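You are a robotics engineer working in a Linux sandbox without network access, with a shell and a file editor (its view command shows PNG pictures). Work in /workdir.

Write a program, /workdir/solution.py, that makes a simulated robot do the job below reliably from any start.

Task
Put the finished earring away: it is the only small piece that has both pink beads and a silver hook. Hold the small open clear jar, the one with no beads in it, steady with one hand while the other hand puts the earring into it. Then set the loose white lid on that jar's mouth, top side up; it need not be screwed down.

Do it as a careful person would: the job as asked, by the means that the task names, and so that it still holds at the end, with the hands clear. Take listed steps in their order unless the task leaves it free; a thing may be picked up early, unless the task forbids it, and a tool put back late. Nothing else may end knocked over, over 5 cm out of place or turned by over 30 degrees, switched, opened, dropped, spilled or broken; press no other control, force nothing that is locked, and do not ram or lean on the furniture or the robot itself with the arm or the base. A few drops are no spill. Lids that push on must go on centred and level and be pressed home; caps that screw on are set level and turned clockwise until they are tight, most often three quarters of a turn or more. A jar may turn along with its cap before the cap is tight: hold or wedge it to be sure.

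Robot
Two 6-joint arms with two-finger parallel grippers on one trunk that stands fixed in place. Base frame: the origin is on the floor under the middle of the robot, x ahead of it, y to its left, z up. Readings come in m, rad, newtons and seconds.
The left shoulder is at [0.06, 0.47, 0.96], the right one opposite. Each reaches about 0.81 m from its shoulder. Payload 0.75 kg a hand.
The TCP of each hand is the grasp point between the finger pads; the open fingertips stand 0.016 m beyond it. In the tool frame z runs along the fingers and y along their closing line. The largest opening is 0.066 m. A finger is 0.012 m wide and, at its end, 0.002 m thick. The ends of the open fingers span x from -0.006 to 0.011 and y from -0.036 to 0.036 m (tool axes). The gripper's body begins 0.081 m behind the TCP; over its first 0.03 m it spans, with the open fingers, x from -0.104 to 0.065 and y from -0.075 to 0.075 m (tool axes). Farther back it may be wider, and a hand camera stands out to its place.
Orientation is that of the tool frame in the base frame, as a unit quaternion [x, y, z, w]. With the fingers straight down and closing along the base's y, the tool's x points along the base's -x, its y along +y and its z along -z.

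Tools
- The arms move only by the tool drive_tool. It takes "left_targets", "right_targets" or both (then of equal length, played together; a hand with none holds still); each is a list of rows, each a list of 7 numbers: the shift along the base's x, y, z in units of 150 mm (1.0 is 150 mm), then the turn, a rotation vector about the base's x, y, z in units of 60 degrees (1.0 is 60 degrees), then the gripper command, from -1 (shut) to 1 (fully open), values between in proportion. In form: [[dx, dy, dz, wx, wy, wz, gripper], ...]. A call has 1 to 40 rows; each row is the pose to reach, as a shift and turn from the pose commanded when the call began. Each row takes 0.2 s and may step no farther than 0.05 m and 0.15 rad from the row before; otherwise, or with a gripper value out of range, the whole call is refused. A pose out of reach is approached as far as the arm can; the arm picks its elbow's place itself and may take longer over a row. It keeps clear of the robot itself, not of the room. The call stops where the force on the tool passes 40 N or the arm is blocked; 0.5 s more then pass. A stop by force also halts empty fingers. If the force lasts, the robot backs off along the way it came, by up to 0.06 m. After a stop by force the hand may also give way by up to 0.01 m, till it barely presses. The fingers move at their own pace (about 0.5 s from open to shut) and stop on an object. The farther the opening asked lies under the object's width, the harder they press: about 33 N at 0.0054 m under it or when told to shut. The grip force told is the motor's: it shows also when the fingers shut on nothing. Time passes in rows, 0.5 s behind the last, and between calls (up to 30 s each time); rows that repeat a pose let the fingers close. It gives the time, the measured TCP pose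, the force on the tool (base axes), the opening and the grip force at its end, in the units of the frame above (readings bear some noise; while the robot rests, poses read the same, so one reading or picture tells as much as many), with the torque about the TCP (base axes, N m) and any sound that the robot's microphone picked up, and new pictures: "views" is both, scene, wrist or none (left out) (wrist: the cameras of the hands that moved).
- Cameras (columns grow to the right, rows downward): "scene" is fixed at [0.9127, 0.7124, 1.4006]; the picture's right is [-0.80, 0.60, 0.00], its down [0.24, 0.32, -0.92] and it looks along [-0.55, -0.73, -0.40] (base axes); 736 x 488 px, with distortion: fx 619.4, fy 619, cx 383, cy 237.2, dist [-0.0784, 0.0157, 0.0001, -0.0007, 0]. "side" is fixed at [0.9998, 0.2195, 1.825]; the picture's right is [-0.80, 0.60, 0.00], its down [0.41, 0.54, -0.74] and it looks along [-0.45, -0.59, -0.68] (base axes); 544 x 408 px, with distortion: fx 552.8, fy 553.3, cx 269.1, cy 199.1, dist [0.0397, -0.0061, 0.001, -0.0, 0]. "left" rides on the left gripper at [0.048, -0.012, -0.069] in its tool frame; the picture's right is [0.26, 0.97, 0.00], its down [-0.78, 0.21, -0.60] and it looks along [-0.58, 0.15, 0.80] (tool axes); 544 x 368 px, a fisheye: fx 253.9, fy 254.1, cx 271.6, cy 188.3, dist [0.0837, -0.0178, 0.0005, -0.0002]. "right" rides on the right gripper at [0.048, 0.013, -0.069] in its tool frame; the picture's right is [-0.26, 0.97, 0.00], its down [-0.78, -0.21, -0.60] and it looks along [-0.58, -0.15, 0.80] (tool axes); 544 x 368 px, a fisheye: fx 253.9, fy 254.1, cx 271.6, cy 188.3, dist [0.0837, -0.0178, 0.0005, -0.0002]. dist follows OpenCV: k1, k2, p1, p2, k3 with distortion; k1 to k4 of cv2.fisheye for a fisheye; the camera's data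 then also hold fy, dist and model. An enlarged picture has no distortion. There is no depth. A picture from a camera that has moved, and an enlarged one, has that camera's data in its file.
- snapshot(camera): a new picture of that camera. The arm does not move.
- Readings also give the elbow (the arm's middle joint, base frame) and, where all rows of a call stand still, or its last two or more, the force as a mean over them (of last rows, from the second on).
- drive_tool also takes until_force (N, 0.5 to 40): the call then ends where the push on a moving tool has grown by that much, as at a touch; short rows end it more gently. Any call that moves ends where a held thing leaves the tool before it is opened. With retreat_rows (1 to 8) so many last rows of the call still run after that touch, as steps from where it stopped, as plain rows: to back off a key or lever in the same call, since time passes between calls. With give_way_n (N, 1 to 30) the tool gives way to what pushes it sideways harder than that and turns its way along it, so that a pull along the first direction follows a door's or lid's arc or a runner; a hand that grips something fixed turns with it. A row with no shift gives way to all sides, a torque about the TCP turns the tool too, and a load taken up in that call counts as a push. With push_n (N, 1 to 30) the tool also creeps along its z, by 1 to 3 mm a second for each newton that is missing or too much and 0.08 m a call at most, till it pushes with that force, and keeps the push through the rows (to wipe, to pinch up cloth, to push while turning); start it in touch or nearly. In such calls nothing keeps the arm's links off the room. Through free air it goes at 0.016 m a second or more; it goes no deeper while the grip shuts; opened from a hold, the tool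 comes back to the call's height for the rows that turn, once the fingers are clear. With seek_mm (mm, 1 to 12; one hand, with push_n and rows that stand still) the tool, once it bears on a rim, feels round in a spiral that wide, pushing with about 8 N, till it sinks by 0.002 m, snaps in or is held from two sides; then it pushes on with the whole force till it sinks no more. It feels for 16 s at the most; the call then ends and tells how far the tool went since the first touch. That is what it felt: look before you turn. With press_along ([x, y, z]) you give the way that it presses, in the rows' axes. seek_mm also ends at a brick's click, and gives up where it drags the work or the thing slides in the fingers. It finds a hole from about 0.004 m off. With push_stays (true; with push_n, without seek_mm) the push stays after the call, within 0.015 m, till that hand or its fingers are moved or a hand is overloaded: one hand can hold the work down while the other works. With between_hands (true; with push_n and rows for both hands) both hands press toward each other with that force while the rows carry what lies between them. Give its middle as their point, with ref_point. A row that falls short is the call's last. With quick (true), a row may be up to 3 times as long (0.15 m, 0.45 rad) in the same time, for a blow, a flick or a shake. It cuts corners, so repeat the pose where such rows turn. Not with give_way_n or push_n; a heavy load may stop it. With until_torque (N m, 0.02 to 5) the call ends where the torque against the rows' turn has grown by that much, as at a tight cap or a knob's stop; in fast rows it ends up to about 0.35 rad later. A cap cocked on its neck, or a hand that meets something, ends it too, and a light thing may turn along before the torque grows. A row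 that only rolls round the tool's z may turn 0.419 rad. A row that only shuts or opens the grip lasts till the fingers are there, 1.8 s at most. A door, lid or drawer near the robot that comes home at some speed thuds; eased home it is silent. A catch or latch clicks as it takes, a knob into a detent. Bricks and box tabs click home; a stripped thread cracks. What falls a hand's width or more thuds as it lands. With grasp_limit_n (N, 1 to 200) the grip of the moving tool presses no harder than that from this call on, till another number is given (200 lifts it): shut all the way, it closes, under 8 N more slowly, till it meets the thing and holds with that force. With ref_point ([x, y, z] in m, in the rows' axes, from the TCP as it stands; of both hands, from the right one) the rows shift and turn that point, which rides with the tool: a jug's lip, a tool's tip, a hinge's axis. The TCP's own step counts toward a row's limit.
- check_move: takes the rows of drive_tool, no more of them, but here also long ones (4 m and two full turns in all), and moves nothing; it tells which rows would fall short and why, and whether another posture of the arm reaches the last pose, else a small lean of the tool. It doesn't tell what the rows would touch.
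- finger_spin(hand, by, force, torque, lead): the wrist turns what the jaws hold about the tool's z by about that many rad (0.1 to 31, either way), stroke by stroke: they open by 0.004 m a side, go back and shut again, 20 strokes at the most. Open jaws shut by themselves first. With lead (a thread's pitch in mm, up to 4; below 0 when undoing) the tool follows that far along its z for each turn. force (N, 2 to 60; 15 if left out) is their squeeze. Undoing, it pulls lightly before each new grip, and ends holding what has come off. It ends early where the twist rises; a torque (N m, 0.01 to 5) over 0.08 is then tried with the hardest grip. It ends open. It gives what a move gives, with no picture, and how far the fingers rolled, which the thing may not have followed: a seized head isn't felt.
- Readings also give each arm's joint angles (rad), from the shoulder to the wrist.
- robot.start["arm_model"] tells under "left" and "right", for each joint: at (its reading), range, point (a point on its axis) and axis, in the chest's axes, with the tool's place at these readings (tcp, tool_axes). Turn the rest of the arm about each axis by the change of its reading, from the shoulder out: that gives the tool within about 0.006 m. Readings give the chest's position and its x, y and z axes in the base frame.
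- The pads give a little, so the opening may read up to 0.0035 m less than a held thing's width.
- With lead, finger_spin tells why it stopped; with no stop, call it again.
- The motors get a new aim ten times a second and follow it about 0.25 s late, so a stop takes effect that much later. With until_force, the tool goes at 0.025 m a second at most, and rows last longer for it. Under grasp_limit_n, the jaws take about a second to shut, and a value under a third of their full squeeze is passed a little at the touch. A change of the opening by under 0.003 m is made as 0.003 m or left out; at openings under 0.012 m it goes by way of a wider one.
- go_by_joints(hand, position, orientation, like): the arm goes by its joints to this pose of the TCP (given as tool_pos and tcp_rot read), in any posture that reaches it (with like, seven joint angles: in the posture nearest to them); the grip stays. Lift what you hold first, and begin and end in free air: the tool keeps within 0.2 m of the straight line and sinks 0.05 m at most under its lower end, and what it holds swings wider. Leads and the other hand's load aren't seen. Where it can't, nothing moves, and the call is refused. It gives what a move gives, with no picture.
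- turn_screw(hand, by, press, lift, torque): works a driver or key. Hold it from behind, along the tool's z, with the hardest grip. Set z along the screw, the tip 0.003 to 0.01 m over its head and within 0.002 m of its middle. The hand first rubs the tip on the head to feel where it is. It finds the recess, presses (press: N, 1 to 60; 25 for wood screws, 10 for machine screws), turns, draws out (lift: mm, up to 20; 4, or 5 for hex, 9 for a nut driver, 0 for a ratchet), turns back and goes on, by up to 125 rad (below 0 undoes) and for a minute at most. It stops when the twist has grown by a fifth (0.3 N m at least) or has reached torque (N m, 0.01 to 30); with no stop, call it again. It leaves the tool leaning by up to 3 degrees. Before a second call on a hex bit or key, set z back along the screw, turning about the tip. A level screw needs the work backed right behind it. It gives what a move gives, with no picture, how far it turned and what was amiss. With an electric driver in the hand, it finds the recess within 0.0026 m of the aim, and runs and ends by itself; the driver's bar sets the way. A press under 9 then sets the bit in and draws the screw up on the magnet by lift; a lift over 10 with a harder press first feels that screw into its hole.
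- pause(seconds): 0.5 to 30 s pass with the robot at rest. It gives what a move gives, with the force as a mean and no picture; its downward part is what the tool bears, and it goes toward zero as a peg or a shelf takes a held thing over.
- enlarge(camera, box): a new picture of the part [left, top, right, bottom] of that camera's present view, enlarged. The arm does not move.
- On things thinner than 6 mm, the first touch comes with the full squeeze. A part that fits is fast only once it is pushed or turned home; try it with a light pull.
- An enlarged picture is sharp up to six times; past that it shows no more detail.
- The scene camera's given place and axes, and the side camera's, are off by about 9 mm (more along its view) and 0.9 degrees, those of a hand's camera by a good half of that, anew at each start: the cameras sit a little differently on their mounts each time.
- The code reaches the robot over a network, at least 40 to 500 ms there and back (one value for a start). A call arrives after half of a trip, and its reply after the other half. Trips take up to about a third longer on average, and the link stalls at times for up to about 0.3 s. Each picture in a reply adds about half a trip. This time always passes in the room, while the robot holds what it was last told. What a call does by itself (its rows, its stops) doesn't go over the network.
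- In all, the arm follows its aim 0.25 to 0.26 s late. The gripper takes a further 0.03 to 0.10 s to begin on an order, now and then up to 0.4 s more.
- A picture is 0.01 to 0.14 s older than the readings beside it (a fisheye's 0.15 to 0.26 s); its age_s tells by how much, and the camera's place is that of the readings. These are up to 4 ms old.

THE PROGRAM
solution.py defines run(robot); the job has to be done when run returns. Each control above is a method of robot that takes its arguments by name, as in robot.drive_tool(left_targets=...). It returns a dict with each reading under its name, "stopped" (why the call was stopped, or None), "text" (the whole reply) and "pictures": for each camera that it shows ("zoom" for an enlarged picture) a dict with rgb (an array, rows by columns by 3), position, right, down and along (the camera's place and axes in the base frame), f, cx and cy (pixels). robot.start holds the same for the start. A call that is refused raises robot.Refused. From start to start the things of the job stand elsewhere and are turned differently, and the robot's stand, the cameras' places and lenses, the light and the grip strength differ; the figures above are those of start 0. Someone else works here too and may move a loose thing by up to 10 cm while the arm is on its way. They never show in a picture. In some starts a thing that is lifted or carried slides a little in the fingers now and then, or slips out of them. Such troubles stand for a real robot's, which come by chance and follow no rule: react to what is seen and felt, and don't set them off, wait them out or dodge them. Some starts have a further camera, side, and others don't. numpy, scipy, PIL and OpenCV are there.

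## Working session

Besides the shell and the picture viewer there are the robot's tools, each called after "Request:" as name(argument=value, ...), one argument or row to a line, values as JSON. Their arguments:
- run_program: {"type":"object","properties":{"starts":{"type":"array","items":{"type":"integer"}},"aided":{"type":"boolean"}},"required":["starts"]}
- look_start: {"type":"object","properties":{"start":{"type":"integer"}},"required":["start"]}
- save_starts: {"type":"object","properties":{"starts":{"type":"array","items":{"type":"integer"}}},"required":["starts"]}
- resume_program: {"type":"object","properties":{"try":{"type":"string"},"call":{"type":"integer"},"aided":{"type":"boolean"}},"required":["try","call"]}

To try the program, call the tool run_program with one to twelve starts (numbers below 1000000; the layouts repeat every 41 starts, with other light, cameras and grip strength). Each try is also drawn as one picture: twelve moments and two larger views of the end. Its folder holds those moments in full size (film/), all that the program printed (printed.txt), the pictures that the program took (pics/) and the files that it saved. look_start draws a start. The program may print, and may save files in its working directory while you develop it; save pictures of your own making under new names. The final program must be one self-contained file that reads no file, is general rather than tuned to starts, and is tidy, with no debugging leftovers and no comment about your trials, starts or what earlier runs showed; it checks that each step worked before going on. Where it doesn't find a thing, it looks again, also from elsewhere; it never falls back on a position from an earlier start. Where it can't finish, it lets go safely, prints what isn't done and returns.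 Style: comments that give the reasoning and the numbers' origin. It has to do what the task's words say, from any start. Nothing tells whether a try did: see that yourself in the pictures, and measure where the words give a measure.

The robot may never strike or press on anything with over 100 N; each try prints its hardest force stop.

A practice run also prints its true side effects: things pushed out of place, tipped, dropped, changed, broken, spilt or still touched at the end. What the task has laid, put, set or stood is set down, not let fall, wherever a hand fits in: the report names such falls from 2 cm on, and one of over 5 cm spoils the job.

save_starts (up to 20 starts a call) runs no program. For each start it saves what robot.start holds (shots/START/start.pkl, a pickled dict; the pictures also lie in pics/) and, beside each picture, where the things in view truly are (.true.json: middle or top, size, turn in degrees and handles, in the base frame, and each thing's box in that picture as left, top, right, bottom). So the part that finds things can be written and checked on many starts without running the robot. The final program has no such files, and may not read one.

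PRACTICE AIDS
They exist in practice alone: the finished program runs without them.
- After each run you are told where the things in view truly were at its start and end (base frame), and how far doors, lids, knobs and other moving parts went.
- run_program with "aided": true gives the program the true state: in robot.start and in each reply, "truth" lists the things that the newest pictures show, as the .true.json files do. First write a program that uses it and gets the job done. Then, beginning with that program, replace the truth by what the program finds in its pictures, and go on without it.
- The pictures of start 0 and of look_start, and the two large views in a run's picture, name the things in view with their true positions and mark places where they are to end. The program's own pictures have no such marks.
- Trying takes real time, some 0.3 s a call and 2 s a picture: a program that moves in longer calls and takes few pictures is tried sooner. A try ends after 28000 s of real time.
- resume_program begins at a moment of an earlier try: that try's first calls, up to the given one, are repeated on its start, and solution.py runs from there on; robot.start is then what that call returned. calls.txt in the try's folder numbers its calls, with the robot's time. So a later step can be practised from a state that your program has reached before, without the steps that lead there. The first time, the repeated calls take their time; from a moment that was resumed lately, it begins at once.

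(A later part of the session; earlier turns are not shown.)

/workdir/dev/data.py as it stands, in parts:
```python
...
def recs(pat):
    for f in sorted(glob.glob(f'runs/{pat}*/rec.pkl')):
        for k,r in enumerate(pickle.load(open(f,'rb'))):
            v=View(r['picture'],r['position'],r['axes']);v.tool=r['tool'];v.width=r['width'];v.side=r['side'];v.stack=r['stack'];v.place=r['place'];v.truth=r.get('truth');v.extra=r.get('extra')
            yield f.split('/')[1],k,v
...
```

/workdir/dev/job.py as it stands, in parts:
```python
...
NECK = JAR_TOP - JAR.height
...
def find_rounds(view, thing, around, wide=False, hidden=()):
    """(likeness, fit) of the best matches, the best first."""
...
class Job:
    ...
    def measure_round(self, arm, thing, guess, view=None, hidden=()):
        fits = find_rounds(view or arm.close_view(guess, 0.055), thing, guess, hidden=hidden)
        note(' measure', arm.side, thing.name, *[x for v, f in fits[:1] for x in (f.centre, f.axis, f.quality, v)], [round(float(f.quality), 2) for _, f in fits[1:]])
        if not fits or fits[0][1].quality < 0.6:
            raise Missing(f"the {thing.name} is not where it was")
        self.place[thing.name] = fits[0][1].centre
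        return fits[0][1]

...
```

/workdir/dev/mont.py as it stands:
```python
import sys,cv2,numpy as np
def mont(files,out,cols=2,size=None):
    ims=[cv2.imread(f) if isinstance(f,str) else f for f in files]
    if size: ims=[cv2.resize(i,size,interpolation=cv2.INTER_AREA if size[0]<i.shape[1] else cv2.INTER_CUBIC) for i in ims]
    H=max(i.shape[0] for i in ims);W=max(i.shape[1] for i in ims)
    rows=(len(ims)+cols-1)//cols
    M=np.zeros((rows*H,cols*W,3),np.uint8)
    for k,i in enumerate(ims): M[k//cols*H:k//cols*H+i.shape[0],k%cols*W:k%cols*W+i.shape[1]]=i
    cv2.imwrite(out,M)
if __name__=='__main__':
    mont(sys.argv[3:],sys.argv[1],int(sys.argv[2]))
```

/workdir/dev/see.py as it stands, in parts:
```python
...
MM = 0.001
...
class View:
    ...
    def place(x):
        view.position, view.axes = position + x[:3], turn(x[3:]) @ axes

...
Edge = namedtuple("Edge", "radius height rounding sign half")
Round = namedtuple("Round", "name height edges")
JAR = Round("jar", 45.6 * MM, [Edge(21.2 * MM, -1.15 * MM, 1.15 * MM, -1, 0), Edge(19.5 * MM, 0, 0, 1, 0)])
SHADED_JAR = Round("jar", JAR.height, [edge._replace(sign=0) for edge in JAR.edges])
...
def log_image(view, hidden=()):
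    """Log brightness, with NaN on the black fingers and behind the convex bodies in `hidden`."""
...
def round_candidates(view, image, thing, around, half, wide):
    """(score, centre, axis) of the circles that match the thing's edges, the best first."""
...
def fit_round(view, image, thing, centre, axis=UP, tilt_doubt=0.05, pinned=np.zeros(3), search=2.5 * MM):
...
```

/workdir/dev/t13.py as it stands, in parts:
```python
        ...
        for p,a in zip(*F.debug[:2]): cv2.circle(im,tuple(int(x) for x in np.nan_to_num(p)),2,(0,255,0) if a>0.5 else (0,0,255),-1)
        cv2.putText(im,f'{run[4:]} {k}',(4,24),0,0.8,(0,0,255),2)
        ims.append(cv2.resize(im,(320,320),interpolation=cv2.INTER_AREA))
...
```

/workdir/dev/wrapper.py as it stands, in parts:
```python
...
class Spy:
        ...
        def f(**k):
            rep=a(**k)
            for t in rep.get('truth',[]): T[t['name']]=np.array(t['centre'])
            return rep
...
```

```bash
cd /workdir && cat > dev/t21.py <<'E'
from data import *
from job import *
from mont import mont
import sys,time
FULL=Round("jar",JAR.height,SHADED_JAR.edges+[Edge(17.65*MM,NECK,0,1,1),Edge(18.35*MM,NECK,0,-1,1)])
ims=[]
for pat in sys.argv[1:]:
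 for run,k,v in recs(pat):
    if v.stack[0]=='close_view' and ('insert' in v.stack):
        im=log_image(v);g=v.place['jar']
        out=[]
        t=time.time()
        for th in (JAR,SHADED_JAR):
            c=round_candidates(v,im,th,g,0.08,False)[:6]
            fs=[fit_round(v,im,FULL,ce,ax) for _,ce,ax in c]
            out+=fs
            print(run[4:],k,[round(float(s),2) for s,_,_ in c],[round(float(f.quality),2) for f in fs])
        F=max(out,key=lambda f:f.quality)
        J=find_rounds(v,JAR,g)
        print('     ',np.round(F.centre*1000,1),np.round(F.axis[:2],2),'|',np.round(J[0][1].centre*1000,1),np.round(J[0][1].axis[:2],2),round(J[0][1].quality,2),round(time.time()-t,1))
        im=v.rgb.astype(np.uint8)[...,::-1].copy()
        for p,a in zip(*F.debug[:2]): cv2.circle(im,tuple(int(x) for x in np.nan_to_num(p)),2,(0,255,0) if a>0.5 else (0,0,255),-1)
        cv2.putText(im,f'{run[4:]} {k}',(4,24),0,0.8,(0,0,255),2)
        ims.append(cv2.resize(im,(320,320),interpolation=cv2.INTER_AREA))
mont(ims,'v/a.png',5)
E
python dev/t21.py 032 033
```

```text
start2 18 [0.49, 0.47, 0.46, 0.45, 0.41, 0.39] [0.81, 0.44, 0.52, 0.51, 0.57, 0.47]
start2 18 [0.55, 0.54, 0.54, 0.53, 0.53, 0.53] [0.78, 0.55, 0.53, 0.53, 0.48, 0.37]
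      [466.5 -28.  809.6] [0.02 0.01] | [466.5 -28.2 809.8] [0.02 0.01] 0.93 5.6
start2 19 [0.49, 0.47, 0.46, 0.42, 0.4, 0.38] [0.46, 0.85, 0.46, 0.84, 0.51, 0.5]
start2 19 [0.54, 0.54, 0.53, 0.52, 0.52, 0.51] [0.62, 0.84, 0.45, 0.84, 0.39, 0.39]
      [466.3 -27.5 809.9] [0.02 0.01] | [466.3 -27.7 810.2] [0.02 0.01] 0.95 5.9
start22 22 [0.5, 0.43, 0.43, 0.42, 0.37, 0.37] [0.79, 0.79, 0.8, 0.81, 0.81, 0.48]
start22 22 [0.56, 0.55, 0.53, 0.53, 0.52, 0.49] [0.8, 0.8, 0.82, 0.79, 0.81, 0.82]
      [475.7 -88.1 813.3] [-0.02 -0.04] | [475.6 -88.2 813.4] [-0.02 -0.04] 0.9 5.6
start22 23 [0.36, 0.35, 0.35, 0.33, 0.32, 0.32] [0.8, 0.79, 0.81, 0.82, 0.39, 0.78]
start22 23 [0.48, 0.48, 0.48, 0.47, 0.46, 0.46] [0.8, 0.39, 0.53, 0.36, 0.41, 0.8]
      [476.2 -88.3 812.6] [-0.01 -0.04] | [476.2 -88.4 812.6] [-0.01 -0.05] 0.95 5.5
start22 19 [0.56, 0.44, 0.42, 0.39, 0.37, 0.33] [0.85, 0.86, 0.83, 0.85, 0.53, 0.36]
start22 19 [0.57, 0.56, 0.54, 0.54, 0.52, 0.52] [0.85, 0.83, 0.85, 0.85, 0.83, 0.85]
      [477.  -89.8 815.3] [-0.02 -0.04] | [477.  -89.9 815.4] [-0.02 -0.04] 0.93 5.4
start22 20 [0.39, 0.37, 0.36, 0.33, 0.32, 0.3] [0.82, 0.81, 0.86, 0.84, 0.8, 0.51]
start22 20 [0.51, 0.51, 0.49, 0.49, 0.47, 0.47] [0.82, 0.8, 0.86, 0.38, 0.81, 0.37]
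      [477.2 -89.3 814.8] [-0.02 -0.04] | [477.2 -89.6 815. ] [-0.02 -0.04] 0.92 4.7
start27 15 [0.46, 0.45, 0.44, 0.43, 0.36, 0.36] [0.85, 0.84, 0.85, 0.85, 0.84, 0.84]
start27 15 [0.53, 0.53, 0.53, 0.53, 0.52, 0.5] [0.84, 0.86, 0.85, 0.86, 0.66, 0.86]
      [ 481.8 -120.2  810.5] [ 0.03 -0.01] | [ 481.9 -120.7  811.2] [0.02 0.  ] 0.86 3.6
start27 16 [0.36, 0.36, 0.35, 0.35, 0.3, 0.3] [0.81, 0.81, 0.82, 0.81, 0.55, 0.82]
start27 16 [0.51, 0.51, 0.48, 0.47, 0.47, 0.47] [0.61, 0.82, 0.61, 0.61, 0.81, 0.41]
      [ 482.1 -119.8  810.5] [ 0.03 -0.01] | [ 482.2 -119.9  810.6] [ 0.03 -0.01] 0.87 3.8
start30 24 [0.33, 0.31, 0.3, 0.3, 0.29, 0.28] [0.82, 0.83, 0.44, 0.43, 0.83, 0.85]
start30 24 [0.4, 0.38, 0.36, 0.36, 0.36, 0.36] [0.44, 0.36, 0.43, 0.53, 0.43, 0.42]
      [ 376.9 -136.8  796. ] [-0.08  0.09] | [ 376.9 -136.8  796.1] [-0.08  0.08] 0.88 3.7
start30 25 [0.53, 0.52, 0.47, 0.46, 0.42, 0.4] [0.87, 0.87, 0.86, 0.86, 0.88, 0.66]
start30 25 [0.61, 0.6, 0.6, 0.59, 0.57, 0.57] [0.86, 0.87, 0.87, 0.67, 0.86, 0.88]
      [ 373.4 -133.4  797.4] [-0.09  0.08] | [ 373.4 -133.9  798.1] [-0.08  0.09] 0.91 3.8
start4 15 [0.3, 0.28, 0.28, 0.28, 0.27, 0.27] [0.8, 0.39, 0.55, 0.8, 0.82, 0.59]
start4 15 [0.53, 0.51, 0.5, 0.49, 0.48, 0.47] [0.39, 0.4, 0.38, 0.35, 0.4, 0.82]
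      [352.5 -19.1 808.5] [-0.01 -0.01] | [352.3 -43.1 785.4] [-0.02 -0.18] 0.58 5.6
start4 27 [0.31, 0.3, 0.28, 0.26, 0.26, 0.25] [0.76, 0.78, 0.75, 0.4, 0.38, 0.76]
start4 27 [0.54, 0.51, 0.5, 0.49, 0.48, 0.47] [0.37, 0.36, 0.39, 0.38, 0.33, 0.76]
      [381.9  52.3 807.8] [-0.01 -0.01] | [382.7  45.5 796.9] [0.03 0.07] 0.49 5.5
start4 57 [0.31, 0.29, 0.28, 0.26, 0.26, 0.26] [0.37, 0.39, 0.8, 0.48, 0.79, 0.41]
start4 57 [0.55, 0.54, 0.52, 0.5, 0.49, 0.48] [0.42, 0.42, 0.36, 0.39, 0.43, 0.35]
      [373.8  59.9 808.6] [-0.02 -0.02] | [373.5  50.9 812.5] [-0.    0.07] 0.47 4.3
```

View /workdir/v/a.png

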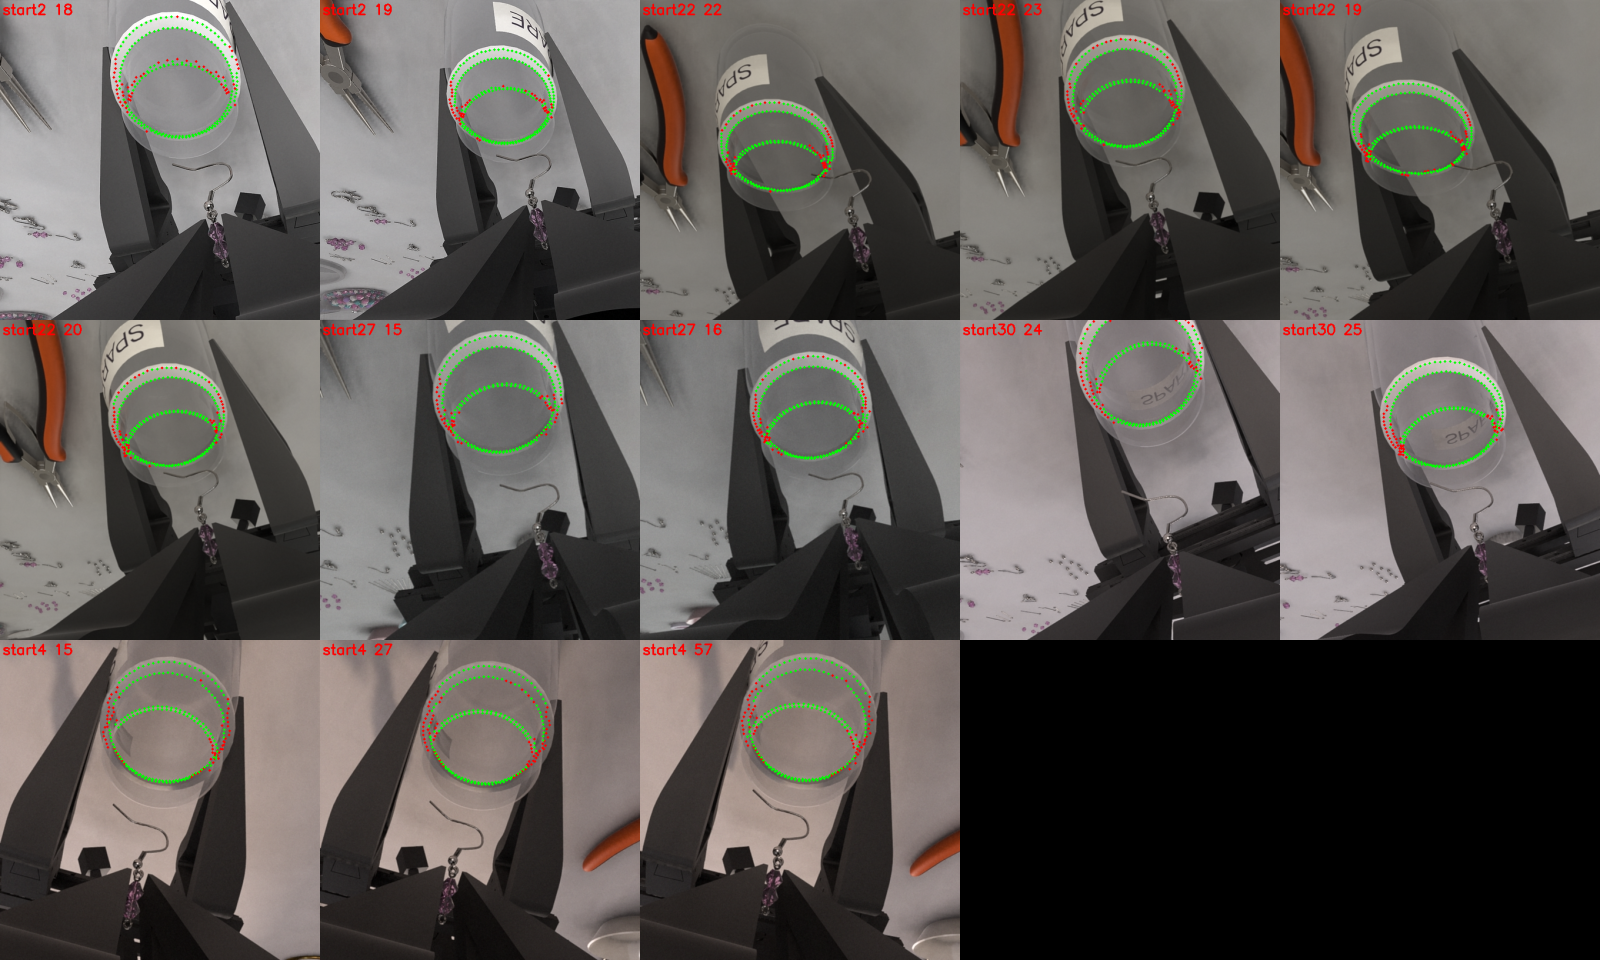

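```bash
cd /workdir && python - <<'E'
import cv2,numpy as np
a=cv2.imread('shots/0/pics/000_scene.png');b=cv2.imread('shots/0/pics/000_left.png');c=cv2.imread('shots/0/pics/000_right.png')
r=np.vstack([cv2.resize(b,(361,244)),cv2.resize(c,(361,244))])
cv2.imwrite('v/a.png',np.hstack([a,r]))
E
```

```text
(no output)
```

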